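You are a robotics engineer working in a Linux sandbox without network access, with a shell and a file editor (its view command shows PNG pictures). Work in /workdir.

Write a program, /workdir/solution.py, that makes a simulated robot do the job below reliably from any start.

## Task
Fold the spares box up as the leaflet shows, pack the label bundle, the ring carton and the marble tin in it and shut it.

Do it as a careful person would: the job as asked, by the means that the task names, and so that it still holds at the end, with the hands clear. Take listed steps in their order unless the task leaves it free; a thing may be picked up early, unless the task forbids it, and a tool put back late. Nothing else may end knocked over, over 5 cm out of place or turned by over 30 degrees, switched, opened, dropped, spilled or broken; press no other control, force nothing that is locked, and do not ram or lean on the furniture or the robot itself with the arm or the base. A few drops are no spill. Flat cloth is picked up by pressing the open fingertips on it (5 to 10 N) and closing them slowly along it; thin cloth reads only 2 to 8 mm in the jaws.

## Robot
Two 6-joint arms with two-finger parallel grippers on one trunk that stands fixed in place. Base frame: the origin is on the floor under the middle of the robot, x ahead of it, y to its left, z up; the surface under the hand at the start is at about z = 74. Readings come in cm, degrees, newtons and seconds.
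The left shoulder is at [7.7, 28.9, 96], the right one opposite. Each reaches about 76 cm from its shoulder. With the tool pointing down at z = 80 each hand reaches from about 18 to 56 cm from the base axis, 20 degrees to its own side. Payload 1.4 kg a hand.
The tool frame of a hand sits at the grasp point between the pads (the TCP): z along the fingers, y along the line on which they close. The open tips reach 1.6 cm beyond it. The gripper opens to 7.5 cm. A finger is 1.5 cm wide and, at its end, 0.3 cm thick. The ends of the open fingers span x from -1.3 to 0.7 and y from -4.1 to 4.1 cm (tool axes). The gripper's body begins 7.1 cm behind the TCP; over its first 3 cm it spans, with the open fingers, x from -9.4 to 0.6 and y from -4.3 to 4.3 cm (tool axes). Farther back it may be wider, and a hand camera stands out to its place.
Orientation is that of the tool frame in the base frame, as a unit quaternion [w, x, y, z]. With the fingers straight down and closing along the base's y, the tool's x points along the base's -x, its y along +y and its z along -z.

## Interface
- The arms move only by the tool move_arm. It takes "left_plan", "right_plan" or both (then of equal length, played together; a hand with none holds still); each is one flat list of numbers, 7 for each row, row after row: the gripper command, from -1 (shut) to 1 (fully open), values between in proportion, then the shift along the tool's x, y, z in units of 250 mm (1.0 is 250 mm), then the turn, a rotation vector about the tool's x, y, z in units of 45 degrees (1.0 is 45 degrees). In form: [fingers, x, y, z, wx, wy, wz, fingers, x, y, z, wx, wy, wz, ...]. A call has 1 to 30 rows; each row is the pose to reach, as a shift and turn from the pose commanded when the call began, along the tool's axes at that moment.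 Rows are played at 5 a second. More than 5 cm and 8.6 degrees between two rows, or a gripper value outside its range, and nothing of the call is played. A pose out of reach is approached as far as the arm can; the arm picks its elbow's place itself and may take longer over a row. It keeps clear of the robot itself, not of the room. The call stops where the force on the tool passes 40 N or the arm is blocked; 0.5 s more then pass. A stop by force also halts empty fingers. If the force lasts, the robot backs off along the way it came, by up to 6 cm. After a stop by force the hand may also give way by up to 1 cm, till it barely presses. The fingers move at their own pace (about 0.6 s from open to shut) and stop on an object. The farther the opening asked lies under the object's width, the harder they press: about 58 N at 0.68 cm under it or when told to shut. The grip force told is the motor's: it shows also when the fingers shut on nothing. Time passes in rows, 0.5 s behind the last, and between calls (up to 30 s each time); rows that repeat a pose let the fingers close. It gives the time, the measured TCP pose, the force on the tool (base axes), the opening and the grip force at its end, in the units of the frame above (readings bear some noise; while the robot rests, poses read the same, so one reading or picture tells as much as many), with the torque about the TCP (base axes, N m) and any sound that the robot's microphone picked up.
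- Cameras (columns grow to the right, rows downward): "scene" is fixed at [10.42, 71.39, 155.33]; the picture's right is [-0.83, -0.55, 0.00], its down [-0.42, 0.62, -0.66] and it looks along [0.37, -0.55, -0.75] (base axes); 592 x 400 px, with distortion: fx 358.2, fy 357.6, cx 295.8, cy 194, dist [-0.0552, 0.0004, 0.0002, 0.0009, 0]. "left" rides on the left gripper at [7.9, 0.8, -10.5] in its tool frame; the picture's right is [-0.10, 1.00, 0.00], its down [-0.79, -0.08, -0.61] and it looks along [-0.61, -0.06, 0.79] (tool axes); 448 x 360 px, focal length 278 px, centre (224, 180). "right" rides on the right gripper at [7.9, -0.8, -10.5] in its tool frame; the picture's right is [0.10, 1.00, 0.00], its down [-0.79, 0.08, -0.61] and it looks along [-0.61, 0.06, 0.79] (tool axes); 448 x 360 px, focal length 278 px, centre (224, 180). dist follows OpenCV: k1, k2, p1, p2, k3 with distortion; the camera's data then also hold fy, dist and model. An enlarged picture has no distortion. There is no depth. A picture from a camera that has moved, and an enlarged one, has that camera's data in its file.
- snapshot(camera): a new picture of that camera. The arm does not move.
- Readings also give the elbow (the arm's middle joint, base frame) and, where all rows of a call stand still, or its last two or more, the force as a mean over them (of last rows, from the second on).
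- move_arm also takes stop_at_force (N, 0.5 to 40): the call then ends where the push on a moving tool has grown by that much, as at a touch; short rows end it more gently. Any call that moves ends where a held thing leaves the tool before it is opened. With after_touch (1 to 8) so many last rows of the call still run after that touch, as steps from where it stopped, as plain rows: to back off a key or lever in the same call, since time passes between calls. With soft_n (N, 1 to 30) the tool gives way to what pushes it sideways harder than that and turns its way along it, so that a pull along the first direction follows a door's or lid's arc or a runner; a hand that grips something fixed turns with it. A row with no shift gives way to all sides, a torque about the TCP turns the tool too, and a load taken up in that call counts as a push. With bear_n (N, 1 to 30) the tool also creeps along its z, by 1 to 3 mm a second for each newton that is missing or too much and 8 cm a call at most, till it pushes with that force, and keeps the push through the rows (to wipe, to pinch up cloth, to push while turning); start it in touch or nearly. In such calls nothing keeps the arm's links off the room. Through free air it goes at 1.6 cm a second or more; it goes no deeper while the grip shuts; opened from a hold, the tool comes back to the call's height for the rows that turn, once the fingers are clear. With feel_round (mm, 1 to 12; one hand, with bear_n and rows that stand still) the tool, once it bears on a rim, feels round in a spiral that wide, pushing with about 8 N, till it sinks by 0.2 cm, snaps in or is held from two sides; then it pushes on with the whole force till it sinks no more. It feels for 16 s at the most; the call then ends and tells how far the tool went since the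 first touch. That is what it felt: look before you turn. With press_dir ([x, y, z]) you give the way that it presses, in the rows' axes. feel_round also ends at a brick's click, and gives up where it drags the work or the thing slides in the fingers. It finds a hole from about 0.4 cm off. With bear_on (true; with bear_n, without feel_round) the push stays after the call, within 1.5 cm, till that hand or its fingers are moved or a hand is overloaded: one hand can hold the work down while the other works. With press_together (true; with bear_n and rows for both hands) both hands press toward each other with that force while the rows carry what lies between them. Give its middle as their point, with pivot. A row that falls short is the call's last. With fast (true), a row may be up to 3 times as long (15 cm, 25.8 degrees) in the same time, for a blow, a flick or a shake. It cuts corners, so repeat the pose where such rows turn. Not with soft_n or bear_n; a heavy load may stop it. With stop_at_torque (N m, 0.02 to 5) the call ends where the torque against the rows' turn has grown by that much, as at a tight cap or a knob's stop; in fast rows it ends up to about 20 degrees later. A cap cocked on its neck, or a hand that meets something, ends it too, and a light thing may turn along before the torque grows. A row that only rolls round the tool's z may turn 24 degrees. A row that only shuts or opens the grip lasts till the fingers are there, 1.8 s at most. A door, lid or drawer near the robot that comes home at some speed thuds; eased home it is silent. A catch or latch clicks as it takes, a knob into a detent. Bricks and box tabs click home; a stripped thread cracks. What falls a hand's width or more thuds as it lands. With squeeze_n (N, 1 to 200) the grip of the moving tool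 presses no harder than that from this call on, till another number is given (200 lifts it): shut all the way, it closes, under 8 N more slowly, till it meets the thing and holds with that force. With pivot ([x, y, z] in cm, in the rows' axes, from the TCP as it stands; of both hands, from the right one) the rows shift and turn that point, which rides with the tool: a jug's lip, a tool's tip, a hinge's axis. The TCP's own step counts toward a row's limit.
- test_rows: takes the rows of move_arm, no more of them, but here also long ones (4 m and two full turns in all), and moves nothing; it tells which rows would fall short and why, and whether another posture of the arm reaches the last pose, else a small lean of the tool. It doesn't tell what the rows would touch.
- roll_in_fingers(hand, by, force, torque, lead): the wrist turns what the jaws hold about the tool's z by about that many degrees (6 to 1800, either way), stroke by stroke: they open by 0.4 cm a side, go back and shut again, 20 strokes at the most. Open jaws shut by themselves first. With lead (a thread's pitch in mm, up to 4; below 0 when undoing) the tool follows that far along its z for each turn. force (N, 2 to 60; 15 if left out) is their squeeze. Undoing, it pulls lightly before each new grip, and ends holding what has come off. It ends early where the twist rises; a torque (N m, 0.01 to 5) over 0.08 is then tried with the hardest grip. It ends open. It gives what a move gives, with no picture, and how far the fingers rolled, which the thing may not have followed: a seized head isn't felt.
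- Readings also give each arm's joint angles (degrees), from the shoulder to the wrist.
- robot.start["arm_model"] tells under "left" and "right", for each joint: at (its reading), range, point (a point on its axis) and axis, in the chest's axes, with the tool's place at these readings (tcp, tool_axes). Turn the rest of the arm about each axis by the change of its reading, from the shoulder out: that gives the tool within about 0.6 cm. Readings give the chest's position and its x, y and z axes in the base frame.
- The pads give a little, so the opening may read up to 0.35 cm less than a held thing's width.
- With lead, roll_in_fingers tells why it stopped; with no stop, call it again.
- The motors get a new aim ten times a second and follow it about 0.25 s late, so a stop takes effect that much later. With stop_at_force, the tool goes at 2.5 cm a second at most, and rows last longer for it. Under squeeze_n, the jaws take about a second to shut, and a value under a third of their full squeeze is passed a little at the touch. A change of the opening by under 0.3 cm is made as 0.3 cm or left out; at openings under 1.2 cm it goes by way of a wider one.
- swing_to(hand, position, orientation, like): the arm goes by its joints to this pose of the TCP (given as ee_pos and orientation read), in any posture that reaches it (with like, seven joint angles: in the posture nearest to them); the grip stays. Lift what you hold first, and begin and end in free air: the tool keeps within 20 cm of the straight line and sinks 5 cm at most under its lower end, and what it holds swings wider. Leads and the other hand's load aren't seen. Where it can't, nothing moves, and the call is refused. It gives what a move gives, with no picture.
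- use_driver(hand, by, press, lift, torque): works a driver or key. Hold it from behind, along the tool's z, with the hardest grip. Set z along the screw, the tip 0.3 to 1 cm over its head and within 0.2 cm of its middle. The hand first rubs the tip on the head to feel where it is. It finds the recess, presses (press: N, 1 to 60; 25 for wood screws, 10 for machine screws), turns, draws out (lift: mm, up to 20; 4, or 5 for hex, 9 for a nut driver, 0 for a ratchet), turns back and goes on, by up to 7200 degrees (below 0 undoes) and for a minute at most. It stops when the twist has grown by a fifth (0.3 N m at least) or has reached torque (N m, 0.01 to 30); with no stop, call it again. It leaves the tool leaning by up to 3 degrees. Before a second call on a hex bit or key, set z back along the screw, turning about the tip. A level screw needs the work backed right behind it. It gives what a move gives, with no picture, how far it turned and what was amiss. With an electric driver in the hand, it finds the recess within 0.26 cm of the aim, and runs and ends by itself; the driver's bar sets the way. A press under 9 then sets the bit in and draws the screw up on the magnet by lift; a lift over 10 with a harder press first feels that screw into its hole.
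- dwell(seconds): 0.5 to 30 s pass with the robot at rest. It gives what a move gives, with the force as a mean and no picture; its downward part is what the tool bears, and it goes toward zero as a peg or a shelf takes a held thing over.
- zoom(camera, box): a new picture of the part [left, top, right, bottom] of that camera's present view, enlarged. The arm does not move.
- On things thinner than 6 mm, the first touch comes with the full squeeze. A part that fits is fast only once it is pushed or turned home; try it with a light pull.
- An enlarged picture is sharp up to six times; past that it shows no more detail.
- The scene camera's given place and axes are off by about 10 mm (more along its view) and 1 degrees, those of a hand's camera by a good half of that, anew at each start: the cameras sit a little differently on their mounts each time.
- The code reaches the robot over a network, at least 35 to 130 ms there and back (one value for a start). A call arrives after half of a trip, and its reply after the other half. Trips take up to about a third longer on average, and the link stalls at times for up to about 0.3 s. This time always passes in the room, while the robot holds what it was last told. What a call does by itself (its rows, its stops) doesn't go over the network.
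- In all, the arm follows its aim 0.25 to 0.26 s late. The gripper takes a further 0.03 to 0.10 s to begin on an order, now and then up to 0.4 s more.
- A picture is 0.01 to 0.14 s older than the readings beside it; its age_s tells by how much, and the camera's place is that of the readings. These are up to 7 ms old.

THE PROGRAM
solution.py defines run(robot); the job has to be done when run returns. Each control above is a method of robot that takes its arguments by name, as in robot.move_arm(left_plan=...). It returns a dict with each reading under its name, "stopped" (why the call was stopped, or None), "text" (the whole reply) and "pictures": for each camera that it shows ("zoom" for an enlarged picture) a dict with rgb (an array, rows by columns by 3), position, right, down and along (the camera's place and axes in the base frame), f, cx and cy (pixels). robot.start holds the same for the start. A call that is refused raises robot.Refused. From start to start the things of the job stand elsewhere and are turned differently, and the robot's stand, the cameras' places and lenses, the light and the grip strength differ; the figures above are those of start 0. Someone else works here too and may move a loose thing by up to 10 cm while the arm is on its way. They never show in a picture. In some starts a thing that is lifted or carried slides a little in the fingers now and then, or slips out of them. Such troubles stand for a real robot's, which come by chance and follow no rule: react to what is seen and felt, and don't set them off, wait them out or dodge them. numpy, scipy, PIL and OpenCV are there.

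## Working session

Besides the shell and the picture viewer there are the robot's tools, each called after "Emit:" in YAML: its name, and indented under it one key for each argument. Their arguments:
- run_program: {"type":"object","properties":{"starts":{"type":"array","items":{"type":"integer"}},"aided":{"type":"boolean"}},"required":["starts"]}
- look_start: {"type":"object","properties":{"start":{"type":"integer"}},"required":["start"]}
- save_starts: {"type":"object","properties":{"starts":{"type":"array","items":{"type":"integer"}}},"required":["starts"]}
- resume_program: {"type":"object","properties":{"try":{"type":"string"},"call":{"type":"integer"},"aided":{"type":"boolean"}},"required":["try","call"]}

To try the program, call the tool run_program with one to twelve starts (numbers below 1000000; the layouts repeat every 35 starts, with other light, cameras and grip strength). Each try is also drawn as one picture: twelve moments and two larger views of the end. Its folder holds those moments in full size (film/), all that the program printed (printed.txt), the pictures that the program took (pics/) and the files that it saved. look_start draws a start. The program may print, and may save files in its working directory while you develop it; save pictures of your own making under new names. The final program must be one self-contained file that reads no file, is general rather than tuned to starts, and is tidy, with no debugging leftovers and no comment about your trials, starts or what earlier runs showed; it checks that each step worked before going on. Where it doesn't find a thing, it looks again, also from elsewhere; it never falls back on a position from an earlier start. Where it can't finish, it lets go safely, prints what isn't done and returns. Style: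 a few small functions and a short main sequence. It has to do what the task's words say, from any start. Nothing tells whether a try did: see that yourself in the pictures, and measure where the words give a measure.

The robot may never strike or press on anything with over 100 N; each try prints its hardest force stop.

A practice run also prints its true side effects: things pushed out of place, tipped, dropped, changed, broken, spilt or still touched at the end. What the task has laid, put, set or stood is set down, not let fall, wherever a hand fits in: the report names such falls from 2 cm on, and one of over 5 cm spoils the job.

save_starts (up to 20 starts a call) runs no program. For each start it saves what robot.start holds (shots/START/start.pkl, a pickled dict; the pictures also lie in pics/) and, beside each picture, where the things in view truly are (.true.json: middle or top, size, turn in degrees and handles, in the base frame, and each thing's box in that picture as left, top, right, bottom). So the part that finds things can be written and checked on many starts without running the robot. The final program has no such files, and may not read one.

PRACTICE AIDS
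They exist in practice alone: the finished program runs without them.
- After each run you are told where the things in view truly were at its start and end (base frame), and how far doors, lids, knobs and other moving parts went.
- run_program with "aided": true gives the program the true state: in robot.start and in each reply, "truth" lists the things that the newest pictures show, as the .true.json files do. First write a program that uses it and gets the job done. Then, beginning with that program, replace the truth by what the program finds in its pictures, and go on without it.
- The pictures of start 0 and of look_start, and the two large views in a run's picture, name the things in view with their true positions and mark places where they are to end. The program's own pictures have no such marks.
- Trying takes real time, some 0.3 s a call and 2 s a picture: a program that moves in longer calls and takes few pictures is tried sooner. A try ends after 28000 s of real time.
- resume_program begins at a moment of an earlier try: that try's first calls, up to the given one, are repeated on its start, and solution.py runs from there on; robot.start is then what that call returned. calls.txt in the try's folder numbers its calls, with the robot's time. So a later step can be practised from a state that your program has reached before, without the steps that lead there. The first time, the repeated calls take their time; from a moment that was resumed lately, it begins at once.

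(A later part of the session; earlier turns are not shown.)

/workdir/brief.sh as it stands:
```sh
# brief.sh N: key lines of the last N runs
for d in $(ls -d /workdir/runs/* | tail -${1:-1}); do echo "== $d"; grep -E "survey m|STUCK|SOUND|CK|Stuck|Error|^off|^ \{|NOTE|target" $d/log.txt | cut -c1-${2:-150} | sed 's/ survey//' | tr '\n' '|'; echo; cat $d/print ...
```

Emit:
resume_program:
  try: "114_start17"
  call: 163
  aided: true

```text
start 17: the program ran to its end; ended at 824 s after 184 calls; force stops 0; side effects: none; picture: runs/117_start17/film.png
truly, at the start (base frame, cm): spares box middle [37.7, 15.2, 74.1], turned -9.0 degrees; label bundle middle [38.2, -11.5, 74.9], turned -142.0 degrees; spares box inside top [37.8, 15.3, 74.3], turned -9.0 degrees; ring carton middle [27.7, -28.0, 75.0], turned -120.0 degrees; marble tin middle [27.5, -10.7, 75.0], turned -42.0 degrees; spares box back wall middle [39.4, 25.6, 74.1], turned to 0.0 degrees (shut 90.0, open 0.0); spares box left side middle [25.1, 17.2, 74.1], turned to 0.0 degrees (shut 90.0, open 0.0); spares box front wall middle [36.1, 4.7, 74.1], turned to -0.0 degrees (shut 90.0, open 0.0); spares box left back ear middle [26.7, 27.5, 74.1], turned to 0.0 degrees (shut 90.0, open 0.0); spares box wall top middle [35.6, 1.8, 74.1], turned to -0.0 degrees (shut 90.0, open 0.0); spares box right side middle [50.4, 13.2, 74.1], turned to 0.0 degrees (shut 90.0, open 0.0); spares box left front ear middle [23.4, 6.8, 74.1], turned to -0.0 degrees (shut 90.0, open 0.0); spares box inner wall middle [35.1, -1.1, 74.1], turned to 0.0 degrees (shut 90.0, open 0.0); spares box right back ear middle [52.0, 23.6, 74.1], turned to 0.0 degrees (shut 90.0, open 0.0); spares box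 right front ear middle [48.7, 2.8, 74.1], turned to -0.0 degrees (shut 90.0, open 0.0); spares box lid middle [40.9, 35.6, 74.1], turned to 0.0 degrees (shut 90.0, open 0.0)
truly, at the end (base frame, cm): spares box middle [38.5, 2.9, 74.2], turned -10.0 degrees; label bundle middle [38.1, -11.9, 74.9], turned -145.0 degrees; spares box inside top [38.5, 3.1, 74.3], turned -10.0 degrees; ring carton middle [27.7, -28.0, 75.0], turned -120.0 degrees; marble tin middle [27.5, -10.7, 75.0], turned -42.0 degrees; spares box inner wall middle [37.1, -5.3, 80.1], turned to 72.2 degrees (shut 90.0, open 0.0); spares box wall top middle [36.6, -7.8, 78.9], turned to 33.1 degrees (shut 90.0, open 0.0); spares box front wall middle [36.9, -6.3, 76.4], turned to 56.7 degrees (shut 90.0, open 0.0); spares box left front ear middle [29.8, -3.5, 77.0], turned to 85.4 degrees (shut 90.0, open 0.0); spares box lid flap middle [43.8, 32.7, 74.2], turned to 0.9 degrees (shut 90.0, open 0.0); spares box left side middle [28.3, 4.7, 76.8], turned to 84.9 degrees (shut 90.0, open 0.0); spares box right side middle [48.9, 1.1, 76.8], turned to 82.2 degrees (shut 90.0, open 0.0); spares box lid middle [42.1, 23.2, 74.2], turned to -0.1 degrees (shut 90.0, open 0.0); filling nozzle middle [40.9, 53.0, 76.5], turned -90.0 degrees; filling nozzle middle [33.4, 53.0, 76.5], turned -90.0 degrees; spares box left lid wing middle [30.6, 25.6, 74.2], turned to 0.2 degrees (shut 90.0, open 0.0)
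truly, parts that move: spares box back wall turns from 90 (shut) to 0 (open) degrees: 0 at the start, -0.6 to 10.9 on the way, 0.1 at the end; spares box left side turns from 90 (shut) to 0 (open) degrees: 0 at the start, 0 to 88.4 on the way, 84.9 at the end; spares box front wall turns from 90 (shut) to 0 (open) degrees: -0 at the start, -0.1 to 99.1 on the way, 56.7 at the end; spares box left back ear turns from 90 (shut) to 0 (open) degrees: 0 at the start, 0 to 89.6 on the way, 88.5 at the end; spares box wall top turns from 90 (shut) to 0 (open) degrees: -0 at the start, -0 to 59.3 on the way, 33.1 at the end; spares box right side turns from 90 (shut) to 0 (open) degrees: 0 at the start, 0 to 88.4 on the way, 82.2 at the end; spares box left front ear turns from 90 (shut) to 0 (open) degrees: -0 at the start, -0 to 132 on the way, 85.4 at the end; spares box inner wall turns from 90 (shut) to 0 (open) degrees: 0 at the start, 0 to 122.7 on the way, 72.2 at the end
A step was broken off: stopped in row 11 (right hand): the held thing left the tool; the commanded pose is now the measured one
A step was broken off: stopped in row 11 (right hand): the held thing left the tool; the commanded pose is now the measured one
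A step was broken off: the inner wall has caught on something
```

```bash
cd /workdir; ./brief.sh 1; d=$(ls -d runs/* | tail -1); cut -c1-130 $d/log.txt | grep -E "scoop|pry|grip|seat|press_r|SOUND" | head -40
```

```text
== /workdir/runs/117_start17
177 m628 38.2,14.9,2.0 s-=82(+2) front=0(+9) e-+=90(-1) top=22(-17) s+=82(+2) e--=84(-0) inner=14(-12) e++=93(-0) e+-=87(-0)|186 m645 38.3,14.9,2.0 front=32(+14) top=24(-19) inner=16(-16)|201 m639 37.9,15.6,1.0 front=18(+32) top=24(-14) inner=48(-52)|216 m668 38.2,16.4,0.0 front=16(-16) top=21(+59) inner=60(-41)|STUCK stopped in row 5 (right hand): the held thing left the tool; the commanded pose is now the measured one []|242 m730 38.6,5.6,-8.0 front=51(-8) top=31(+54) inner=70(-46)|STUCK stopped in row 3 (right hand): the held thing left the tool; the commanded pose is now the measured one []|STUCK stopped in row 11 (right hand): the held thing left the tool; the commanded pose is now the measured one []|NOTE broken off|269 m642 38.4,3.9,-9.0 ERR -0.1,0.6,-0.3 front=52(-9) top=31(+24) inner=71(-26)|STUCK stopped in row 11 (right hand): the held thing left the tool; the commanded pose is now the measured one []|NOTE broken off|298 m643 38.0,2.2,-10.0 ERR -0.1,0.7,-0.3 front=56(-12) e-+=89(+9) top=32(+25) inner=72(-23)|NOTE broken off|317 m767 38.6,3.6,-10.0 front=57(-7) top=29(+18) inner=63(-15)|STUCK stopped in row 3 (right hand): the held thing left the tool; the commanded pose is now the measured one []|STUCK stopped in row 5 (right hand): the held thing left the tool; the commanded pose is now the measured one []|347 m744 38.3,2.7,-11.0 front=57(-7) top=33(+16) inner=72(-14)|run:5 steps:156 fold_front:1558 achieve:1493 Stuck("couldn't roll the inner wall in till its tabs click")|
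A step was broken off: stopped in row 11 (right hand): the held thing left the tool; the commanded pose is now the measured one
A step was broken off: stopped in row 11 (right hand): the held thing left the tool; the commanded pose is now the measured one
A step was broken off: the inner wall has caught on something
170 pry r -2.3,-14.3,3.5 e-0.3,0.3,0.3 F0,-11,1 w7.5 iw=10 wt=10 fw=7
171 scoop r -2.3,-15.4,3.8 e-0.3,-2.3,-1.1 F4,-8,-0 w7.5 iw=7 wt=7 fw=2
172 scoop r -2.4,-3.8,10.4 e-0.4,1.4,0.8 F-4,-2,-1 w7.5 fw=0 wt=22 iw=14
173 scoop r -2.0,-14.6,8.2 e-0.0,0.0,-0.2 F4,0,-1 w7.5 
181 scoop r -2.1,-5.1,10.0 e-0.1,0.5,0.4 F-3,-5,0 w7.5 [38.2,15.3 2] iw=24 wt=38 fw=69 lfe=85
182 scoop r -2.0,-14.9,8.2 e0.0,0.1,-0.2 F4,1,-1 w7.5 iw=16 wt=24 fw=32 lfe=84
190 grip l -2.0,-12.7,6.1 e-0.0,0.1,-0.2 F-1,-0,0 w2.7 [38.2,15.4 2] 
191 grip l -2.1,-12.8,6.2 e-0.1,0.1,-0.2 F1,-1,-1 w0.2 [38.1,15.7 2] iw=19 wt=27 fw=34
205 grip l -1.9,-12.9,6.1 e0.1,-0.0,-0.2 F1,-2,-1 w2.1 
206 grip l -2.2,-12.6,6.2 e-0.2,0.2,-0.2 F1,-2,-0 w0.2 [37.8,17.6 2] iw=42 wt=20
230 seat_tabs r -2.3,-6.8,0.2 e-0.3,-0.0,-0.0 F-3,-5,5 w2.9 iw=113 wt=42
231 seat_tabs r -2.0,-7.8,0.4 e-0.0,-0.3,-0.2 F3,4,-2 w0.8 iw=122 wt=57
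232 seat_tabs r -2.3,-7.7,0.3 e-0.3,-0.2,-0.3 F-4,-7,1 w0.9 iw=120 wt=59
233 seat_tabs r -2.2,-7.7,0.4 e-0.2,-0.2,-0.2 F4,3,-2 w0.9 
234 seat_tabs r -2.2,-7.5,3.5 e-0.2,0.0,-4.5 F1,3,-15 w4.2 [38.2,15.4 -1 T6] iw=101 fw=86 wt=35 bw=6
256 seat_tabs r -2.4,-7.2,0.1 e-0.4,-0.4,-0.1 F-3,-4,5 w2.9 fw=89 iw=109 wt=47
257 seat_tabs r -2.1,-8.2,0.3 e-0.1,-0.7,-0.3 F2,4,-2 w0.8 fw=90 iw=123 wt=57
258 seat_tabs r -2.3,-8.2,0.2 e-0.3,-0.7,-0.4 F-2,-6,-0 w0.9 iw=120 wt=59
259 seat_tabs r -2.3,-8.2,0.2 e-0.3,-0.7,-0.4 F-2,-5,-0 w0.9 
260 seat_tabs r -2.2,-8.5,4.1 e-0.2,-1.0,-3.9 F2,3,-17 w4.2 [38.7,3.5 -9 T10] iw=104 fw=85 wt=30 bw=10
285 seat_tabs r -2.5,-7.3,0.1 e-0.5,-0.5,-0.1 F-3,-4,5 w2.9 iw=108 wt=47
286 seat_tabs r -2.2,-8.4,0.3 e-0.2,-0.8,-0.3 F2,2,-2 w0.8 fw=90 iw=122 wt=57 lfe=90 rfe=90
287 seat_tabs r -2.4,-8.3,0.2 e-0.4,-0.8,-0.4 F-3,-8,1 w0.9 iw=120 wt=59
288 seat_tabs r -2.3,-8.3,0.3 e-0.3,-0.7,-0.3 F-2,-6,-5 w0.9 
289 seat_tabs r -2.4,-8.7,4.1 e-0.4,-1.1,-3.9 F1,3,-17 w4.3 [38.2,1.6 -10 T11] iw=103 fw=85 wt=30 bw=11 rfe=89
335 seat_tabs r -2.2,-7.3,0.2 e-0.2,-0.5,-0.0 F-1,-4,5 w2.9 iw=109 wt=46
336 seat_tabs r -2.0,-8.2,0.3 e-0.0,-0.7,-0.3 F2,3,-1 w0.8 fw=91 iw=123 wt=57
337 seat_tabs r -2.2,-8.3,0.2 e-0.2,-0.7,-0.4 F-2,-7,0 w0.9 iw=120 wt=59
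338 seat_tabs r -2.1,-8.2,0.3 e-0.1,-0.7,-0.3 F0,-4,-5 w0.9 
339 seat_tabs r -2.1,-7.7,7.9 e-0.1,-0.1,-0.1 F-1,-1,-1 w4.0 [38.5,2.9 -10] iw=72 wt=33 fw=57 ls=85 lfe=85 rfe=87 rs=82
```

```bash
cd /workdir; ls; wc -l parts/*.py; cat parts/5_fold.py
```

```text
__pycache__
brief.sh
build.sh
coll.py
core.py
dev.py
devlib.py
ed.py
fitk.py
full.py
kin.py
last.sh
lay.py
mock.py
mont.py
my
parts
pics
plan.py
rect.py
rect2.py
res.sh
runs
shots
solution.py
start0
t1.py
t10.py
t11.py
t12.py
t13.py
t14.py
t15.py
t16.py
t17.py
t18.py
t19.py
t2.py
t20.py
t21.py
t22.py
t23.py
t24.py
t25.py
t26.py
t27.py
t28.py
t29.py
t3.py
t30.py
t31.py
t32.py
t4.py
t5.py
t6.py
t7.py
t8.py
t9.py
tmp
vis.py
  133 parts/1_geo.py
  264 parts/2_vis.py
  191 parts/3_ctl.py
  134 parts/4_cal.py
  126 parts/4z_survey.py
  336 parts/5_fold.py
  109 parts/6_lid.py
  166 parts/7_pack.py
  139 parts/8_job.py
 1598 total
# ---------------------------------------------------------------- folding

EASING = np.linspace(0, 1, 25) ** 1.3


def slope(angle):
    """The direction (inward, up) of a panel that is folded by this angle."""
    return np.array([-np.cos(np.radians(angle)), np.sin(np.radians(angle))])


def bent_by(bench, *names):
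    return sum(bench.angles.get(name, 0) for name in names)


def hinge_frame(bench, name, along):
    """A frame on the table under a flat panel's hinge: x away from the panel, y along the hinge."""
    panel = PANELS[name]
    axis = np.array([*panel.axis, 0.0])
    return bench.box @ Frame(np.column_stack([np.cross(axis, UP), axis, UP]), (*panel.hinge, 0) + along * axis)


def aside(bench, arm, goal):
    """A waypoint like goal, but on the arm's own side of the box, out of the other hand's way."""
    x, y, z = goal.tool.t
    y = max(y, bench.box.t[1] + 14) if arm.side == "left" else min(y, bench.box.t[1] - 17)
    place = np.array([np.clip(x, 30, 44), y, max(z, TABLE + 11)])
    swing = bearing(place - SHOULDER[arm.side]) - bearing(goal.tool.t - SHOULDER[arm.side])
    return Way(Frame(turn(swing * UP) @ goal.tool.R, place), goal.width, np.zeros(3), 3)


def come_in(bench, arm, *route, **options):
    bench.move(arm, aside(bench, arm, route[0]), *route, **options)


def let_go(bench, *arms, height=7.5):
    """Ease the hands' push, take them straight up to a height over the table, and then aside."""
    routes = {}
    for arm in arms:
        if arm.goal.width < min(arm.width - 0.1, 1):
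            bench.release(arm)
        here, goal = arm.tool, arm.goal
        above = Way(Frame(t=max(0, TABLE + height - arm.tip()[2]) * UP) @ here, goal.width, np.zeros(3), 1.5)
        routes[arm] = [*[Way(here, goal.width, goal.push * share, 1) for share in (0.6, 0.3, 0)], above, aside(bench, arm, above)]
    bench.move_both(routes, in_step=True)


def hold_down(bench, arm, spot, roll, force, width=5.0, lean=0, toward=None, brace=(0, 0)):
    """Press the card to the table at a spot (box frame) with the fingertips, and stay so."""
    point, roll = bench.box((*spot, CARD)[:3]), bench.box.yaw + roll
    R = reaching(arm, point, roll, roll + 180 if toward is None else bench.box.yaw + toward, lean)
    come_in(bench, arm, way(point + 9 * UP, R, width), way(point + 2 * UP, R, width), way(point, R, width, push=-3 * UP, step=0.7),
            *[way(point, R, width, push=bench.box.R @ (*brace, -force) * share) for share in (0.5, 0.75, 1, 1)])


class Lever:
    """The rear finger of an open hand at work on a panel, placed by its distance from the hinge and its height."""

    def __init__(self, bench, arm, name, along, length, roll, effort, grip, skew=0):
        self.bench, self.arm, self.hinge, self.flat = bench, arm, hinge_frame(bench, name, along), bench.angles.get(name, 0) < 9
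        self.length, self.roll, self.effort, self.grip, self.skew, self.finger = length, roll, effort, grip, skew, -np.sign(roll)

    def at(self, u, z, forward=0, up=0, step=1.0, width=OPEN, lean=0):
        R = self.hinge.R @ pointing(self.roll, 8 + lean)
        return way(self.hinge(u, 0, z), R, width, self.finger, self.hinge.R @ (forward, self.skew * forward, up), step)

    def tip(self):
        return self.hinge.inv(self.arm.tip(self.finger))[::2]

    def move(self, *route):
        self.bench.move(self.arm, *route)

    def meet_edge(self):
        """Set the fingertip on the table and bring its pad hard against the panel's edge."""
        at, length = self.at, self.length
        self.move(at(-1.1 - length, 1.3), *[at(-1.1 - length, 0, 0, -3, 0.5)] * 2)
        u, z = self.tip()
        floor, press = (z, -2) if z > -0.6 else (-0.9, 0)
        for forward in (6, 8, 9):
            self.move(*[at(u + 0.5, floor, forward * share, press) for share in (0.5, 1, 1)])
            u = self.tip()[0]
            if u > -0.7 - length:
                break
        self.move(*[at(u, floor - 0.3, self.grip * share, 1.5 * press) for share in (0.6, 0.9, 0.9)])

    def pry(self, *stages):
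        """Lift the flat panel by the friction of the pad on its edge, through stages of angles; gives the height to which it held."""
        at, length, grip, lift, angle = self.at, self.length, self.grip, 0.6 * self.effort, 0
        self.meet_edge()
        u, z = self.tip()
        shift = u + length

        def on_edge(angle):
            c, s, up = np.cos(np.radians(angle)), np.sin(np.radians(angle)), np.interp(angle, (0, 2, 12), (-1.5, 1, lift))
            return at(shift - length * c, z + length * s, grip * c + up * s, up * c - 0.7 * grip * s)

        for stage in stages:
            self.move(*map(on_edge, stage))
            u, rise = self.tip() - (0, z)
            if np.hypot(min(u - shift, 0), rise) < length - 1.1 or u - shift > 1.5 - length * np.cos(np.radians(stage[-1])):
                self.move(at(u - 1, 4.5))
                self.withdraw()
                break
            angle = np.degrees(np.arcsin(np.clip(rise / length, 0, 0.9)))
            shift, lift = u + length * np.cos(np.radians(angle)), lift + np.clip(0.15 * (stage[-1] - angle), -1, 1)
        self.hinge = self.hinge @ Frame(t=(np.clip(shift - 0.3, -1.5, 1.5), 0, 0))
        return length * np.sin(np.radians(angle))

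    def withdraw(self):
        self.move(self.at(-1.2 - self.length, 0.6 * self.tip()[1]))

    def lift_edge(self, *stages):
        come_in(self.bench, self.arm, self.at(2 - self.length, 8, step=2.5, width=3), self.at(1 - self.length, 3.5, step=2, width=5))
        if not any(self.pry(*stages) > 2.1 for attempt in range(3)):
            raise Stuck("the finger slips off the card's edge")

    def scoop(self, end):
        """Raise a long panel of several strips by its first crease: get the finger under it, and push from near that crease."""
        at, u = self.at, -self.length
        if self.flat:
            self.lift_edge(15 * EASING[::2])
            u, z = self.tip()
            self.move(at(u + 0.3, z - 0.2, 8, 0, lean=10), at(u + 0.8, z - 0.4, 6, 1, lean=21), at(u + 2, z - 0.5, 4, 2, lean=32))
        else:
            come_in(self.bench, self.arm, at(u - 2, 9, step=2.5, lean=32), *[at(u - 1.5, 0.6, step=1.5, lean=32)] * 2, at(u + 2, 0.8, lean=32))
        self.move(*[at(*7.2 * slope(angle), *3.5 * slope(angle + 90), 0.8, lean=32) for angle in (*np.linspace(20, end, 8), end)])
        self.move(*[at(*7.2 * slope(angle), lean=32) for angle in (70, 55, 40)], at(-10, 6, lean=32, step=2))

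    def behind(self, angle, force, step=0.8):
        """The waypoint at which the finger, from behind the panel, holds it at this angle."""
        c, s, late = np.cos(np.radians(angle)), np.sin(np.radians(angle)), np.clip((angle - 45) / 40, 0, 1)
        edge = np.array([-self.length * c, max(self.length * s - 1.3, 0.1)])
        face = (self.length - 1.1) * np.array([-c, s]) + (-0.15 * s, CARD / 2 - 0.15 * c)
        along = np.interp(angle, (25, 60, 85, 120, 160), (5, 0, 0, -0.4 * force, 0))
        return self.at(*(edge + late * (face - edge)), force * s + along * c, force * c - along * s / 2, step,
                       np.interp(angle, (45, 85, 140, 170), (OPEN, 3, 3, 2)), np.interp(angle, (85, 160), (0, 14)))

    def angle(self):
        u, z = self.tip()
        return np.degrees(np.arctan2(z - CARD / 2, -u))

    def loosen(self):
        """Pry the panel up, if it is still flat, till its edge stays off the table."""
        if self.flat:
            self.lift_edge(*np.split(42 * EASING, (13, 19)))
            self.withdraw()
        else:
            come_in(self.bench, self.arm, self.at(-0.9 - self.length, 9, step=2.5), self.at(-0.9 - self.length, 2, step=1.5))
        return self

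    def fold(self, end, shift=0):
        """Fold the loosened panel to the angle end, from a place shifted along it; hold it there, and let it spring back."""
        self.hinge = self.hinge @ Frame(t=(0, shift, 0))
        force, done = self.effort, min(88, end - 15)
        angles = [angle for angle in (6, 9, 12, 15, 19, 24, 30, 37, 45, 52, 60, 67, 74, 81) if angle < done]
        self.move(self.at(-0.9 - self.length, 0.1), *[self.behind(angle, force * min(1, angle / 60)) for angle in (*angles, done, done)])
        for attempt in range(8):
            lag = done - self.angle()
            force, goal = min(force + np.clip(0.2 * lag, -2, 2), 11), min(end, done + np.clip(32 - 1.5 * lag, 0, 30))
            self.move(*[self.behind(angle, force) for angle in (*np.linspace(done, goal, 4)[1:], goal)])
            if done == end:
                break
            done = goal
        self.bench.wait(1)
        self.move(*[self.behind(end * (0.55 + 0.45 * share), 0.5 * force * share, 1.2) for share in np.linspace(1, 0, 6)])


def fold_side(bench, name, end):
    if name[1] < 0:
        hold_down(bench, bench.left, (7, 2), 260, 18, 0, 32, 255, (-6, -1))
        Lever(bench, bench.right, name, -2.2, 5.3, -90, 5.3, 10.5, 0.2).loosen().fold(end, -2.5)
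    else:
        hold_down(bench, bench.right, (-4.5, 1), 275, 18, 0, 30, 50, (3, 0))
        Lever(bench, bench.left, name, -3, 5.3, 90, 5.3, 10.5).loosen().fold(end)
    let_go(bench, bench.left, bench.right)


def ear_ways(s, e, angle):
    """The directions (box frame) along an ear at this angle, and in which it swings on."""
    c, n = np.cos(np.radians(angle)), np.sin(np.radians(angle))
    return np.array([-s * n, e * c, 0]), np.array([-s * c, -e * n, 0])


def fold_back_ear(bench, name, end):
    """Sweep a back ear round with the outer fingertip, pushing low so that its side stays upright."""
    s = name[1]

    def at(angle, rise=0.0, gap=0.0, step=0.8):
        along, ahead = ear_ways(s, 1, angle)
        lean, z, width = (np.interp(angle, (0, 50, 120), values) for values in ((3, 6, 20), (1.3, 1.4, 1.8), (5.5, 3.5, 3)))
        R = pointing(268, lean, bearing(ahead))
        point = (s * 10.15, 7.57, z + rise) + 4.3 * along - (CARD / 2 + gap) * ahead - R @ (0.6, -0.25 * s * (angle > 90), 0)
        return way(bench.box(point), bench.box.R @ R, width, -s, 1.5 * bench.box.R @ ahead * (gap == 0), step)

    hold_down(bench, bench.right, (2, -16), 180, 10)
    swing_ear(bench, bench.left, at, bench.angles.get(name, 0), end)


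FINGER = np.array([(x, y, -h) for h, back, thick in ((0, -0.7, 0.25), (1.5, -2.3, 0.5)) for x in (0.6, back) for y in (0, thick)])


def fold_front_ear(bench, name, end):
    """Sweep a front ear round with the inner finger and pinch it toward its side, which the back ear props up."""
    s = name[1]
    R = reaching(bench.right, bench.box(s * 9, -4, 4), bench.box.yaw + 270, bench.box.yaw + (65 if s > 0 else 90), 10, 15)
    offsets = FINGER * (1, s, 1) @ R.T @ bench.box.R

    def at(angle, rise=0.0, gap=0.0, step=0.8):
        along, ahead = ear_ways(s, -1, angle)
        reach = np.interp(angle, (0, 90, 140), (5.0, 4.2, 4.2))
        point = (s * 10.15, -7.57, 3.5 + 0.7 * rise) + reach * along - (np.max(offsets @ ahead) + CARD / 2 + gap) * ahead
        width = np.clip(10.15 - s * point[0] + np.interp(angle, (80, 125), (2.2, CARD / 2)), 2.0, OPEN)
        return way(bench.box(point), R, width, s, 2 * bench.box.R @ ahead * (gap == 0 and angle < 110), step)

    hold_down(bench, bench.left, (-2, 15), 190, 10)
    swing_ear(bench, bench.right, at, bench.angles.get(name, 0), end)


def swing_ear(bench, arm, at, start, end):
    """Take an ear well past square, as it springs back, along the waypoints that at gives for its angles."""
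    start = min(start, 0)
    come_in(bench, arm, at(start, 6.5, 2, 2.5), at(start, gap=2, step=1.5), *map(at, np.linspace(start, 45, 5)))
    bench.move(arm, *map(at, (60, 75, 90, 90)))
    bench.move(arm, *map(at, np.linspace(102, end, 5)), at(end), at(end))
    bench.wait(1)
    bench.move(arm, *[at(angle, gap=0.1, step=1.2) for angle in np.linspace(end, 70, 5)], at(70, 6.5, 0.3, 1.5))
    let_go(bench, bench.left, bench.right, height=9)


class Front:
    """The right hand at work on the front wall and its rolled rim; places are (inward, up) from the wall's hinge."""

    def __init__(self, bench, arm):
        self.bench, self.arm, self.hinge = bench, arm, hinge_frame(bench, "front", 2)

    def at(self, place, lean, width, finger=0, push=(0, 0), step=0.8):
        R = self.hinge.R @ turn((0, -lean, 0)) @ pointing(90, 12, -90)
        return way(self.hinge(place[0], 0, place[1]), R, width, finger, self.hinge.R @ (push[0], 0, push[1]), step)

    def move(self, *route, **options):
        self.bench.move(self.arm, *route, **options)

    @staticmethod
    def on_inner(front, top, inner, length):
        return (0, CARD / 2) + 5.33 * slope(front) + 0.69 * slope(front + top) + length * slope(front + top + inner)

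    def crease_rim(self):
        """Pinch the inner wall and twist it while pressing down, so that the rim's creases give and not the one below."""
        def holding(front, top, inner, share=0.0, width=0, length=2.7, step=0.8):
            return self.at(self.on_inner(front, top, inner, length), 90 - front - top - inner, width, 0, share * np.array([-3, -13]), step)

        come_in(self.bench, self.arm, holding(33, 47, 2, 0, OPEN, 9, 2), holding(33, 47, 2, 0, OPEN))
        self.bench.grip(self.arm, 35)
        self.move(holding(25, 38, 15, 0.4), holding(5, 42, 30, 0.9), holding(0, 43, 35, 1))
        for inner in (55, 70, 85):
            self.move(*[holding(0, 43, angle, 1) for angle in (inner - 10, inner, inner)])
        self.move(holding(0, 35, 55, 0.7), holding(30, 28, 42))
        self.move(*[holding(30, 28, 42, 0, 4)] * 3, holding(30, 28, 42, 0, 4, 7.5, 1.5))

    def wall_angle(self):
        u, z = self.hinge.inv(self.arm.tip(-1))[::2]
        return np.degrees(np.arctan2(z - CARD / 2, -u - 0.15))

    def stand_wall(self):
        """Push the wall upright with the outer finger, while the inner one passes over the inner wall."""
        def standing(front, lean, width, force):
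            return self.at((0, CARD / 2) + 4.3 * slope(front) - 0.15 * slope(front + 90), lean, width, -1, force * slope(front + 90))

        force = 6.0
        come_in(self.bench, self.arm, self.at((-8, 9), 30, OPEN, -1, step=2), self.at((-6.5, 3), 35, OPEN, -1, step=1.5), standing(20, 35, OPEN, 0))
        self.move(*[standing(front, lean, OPEN, force * front / 88) for front, lean in ((35, 35), (50, 38), (65, 44), (78, 50), (88, 50), (88, 50))])
        for attempt in range(3):
            if self.wall_angle() < 86:
                force += min(0.3 * (90 - self.wall_angle()), 2.5)
                self.move(*[standing(88, 50, OPEN, force)] * 3)
        self.move(*[standing(88, 50, width, force) for width in (6.8, 6.1, 6.1)], squeeze_n=200)
        return force

    def roll(self):
        """Take the inner wall down over the ears with the inner finger, while the outer one keeps the wall upright."""
        def rolling(total, force, forward=0):
            inner = max(total - 180, 8)
            tip = self.on_inner(88, total - 88 - inner, inner, 3.8) - 0.15 * slope(total + 90)
            height = np.interp(total, (180, 215, 245, 270), (3.8, 2.5, 1.8, 1.5))
            span = tip - (-0.4, height)
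            return self.at(tip, bearing(span), np.linalg.norm(span), 1, force * slope(np.interp(total, (230, 270), (270, 300))) + (forward * need, 0))

        need = self.stand_wall()
        for stage in (((150, 0, 0.8), (160, 1.5, 0.5), (170, 3, 0.25)), ((180, 5, 0), (184, 6, 0)), ((175, 2, 0.35), (168, 1.5, 0.35)),
                      ((180, 5, 0), (190, 8, 0), (197, 8, 0)), ((205, 8, 0), (215, 8, 0)), ((225, 7, 0), (235, 6, 0)), ((247, 5, 0), (260, 3, 0))):
            self.bench.work({self.arm: [rolling(*step) for step in (*stage, stage[-1])]})
            if self.arm.width > self.arm.goal.width + 0.8:
                raise Stuck("the inner wall has caught on something")

    def seat_tabs(self):
        """Squeeze the two walls together at their feet, which brings the tabs over their slots, and ease off so that they sink in."""
        self.bench.work({self.arm: [self.at((1.1, 0.2), 0, 2.9, push=(0, -3))] * 3})
        for lean, squeeze in ((0, 200), (-3, 30), (-3, 14)):
            self.move(*[self.at((0.35, 0.6), lean, 0)] * 6, squeeze_n=squeeze)
        self.move(*[self.at((0.35, 0.8), 0, 4)] * 4, self.at((0.35, 8), 0, 4), squeeze_n=200)


def hold_floor(bench):
    hold_down(bench, bench.left, (-2.5, 1.5), 230, 16, 0, 25, 285, (0, -3))


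def raise_front(bench):
    hold_floor(bench)
    lever = Lever(bench, bench.right, "front", 2, 11.2, 90, 3.4, 11)
    lever.flat = bent_by(bench, "front", "front", "top", "inner") < 16
    lever.scoop(86)
    let_go(bench, bench.left, bench.right, height=11)


def crease_front(bench):
    park(bench, bench.right)
    Front(bench, bench.left).crease_rim()
    let_go(bench, bench.left, height=11)


def roll_front(bench):
    hold_floor(bench)
    front = Front(bench, bench.right)
    front.roll()
    front.seat_tabs()
    let_go(bench, bench.left, bench.right, height=9)


def press_rim(bench):
    """Press the front wall's rim down, so that the tabs go right home."""
    rim, R = bench.box(0, -7.4, 5.7), bench.box.R @ pointing(90)
    park(bench, bench.right)
    come_in(bench, bench.left, way(rim + 3 * UP, R, 5), way(rim + 0.8 * UP, R, 5, step=0.7))
    bench.move(bench.left, *[way(rim, R, 5, push=-force * UP) for force in np.repeat((5, 10, 16, 22, 28), 3)])
    let_go(bench, bench.left, height=10)
```

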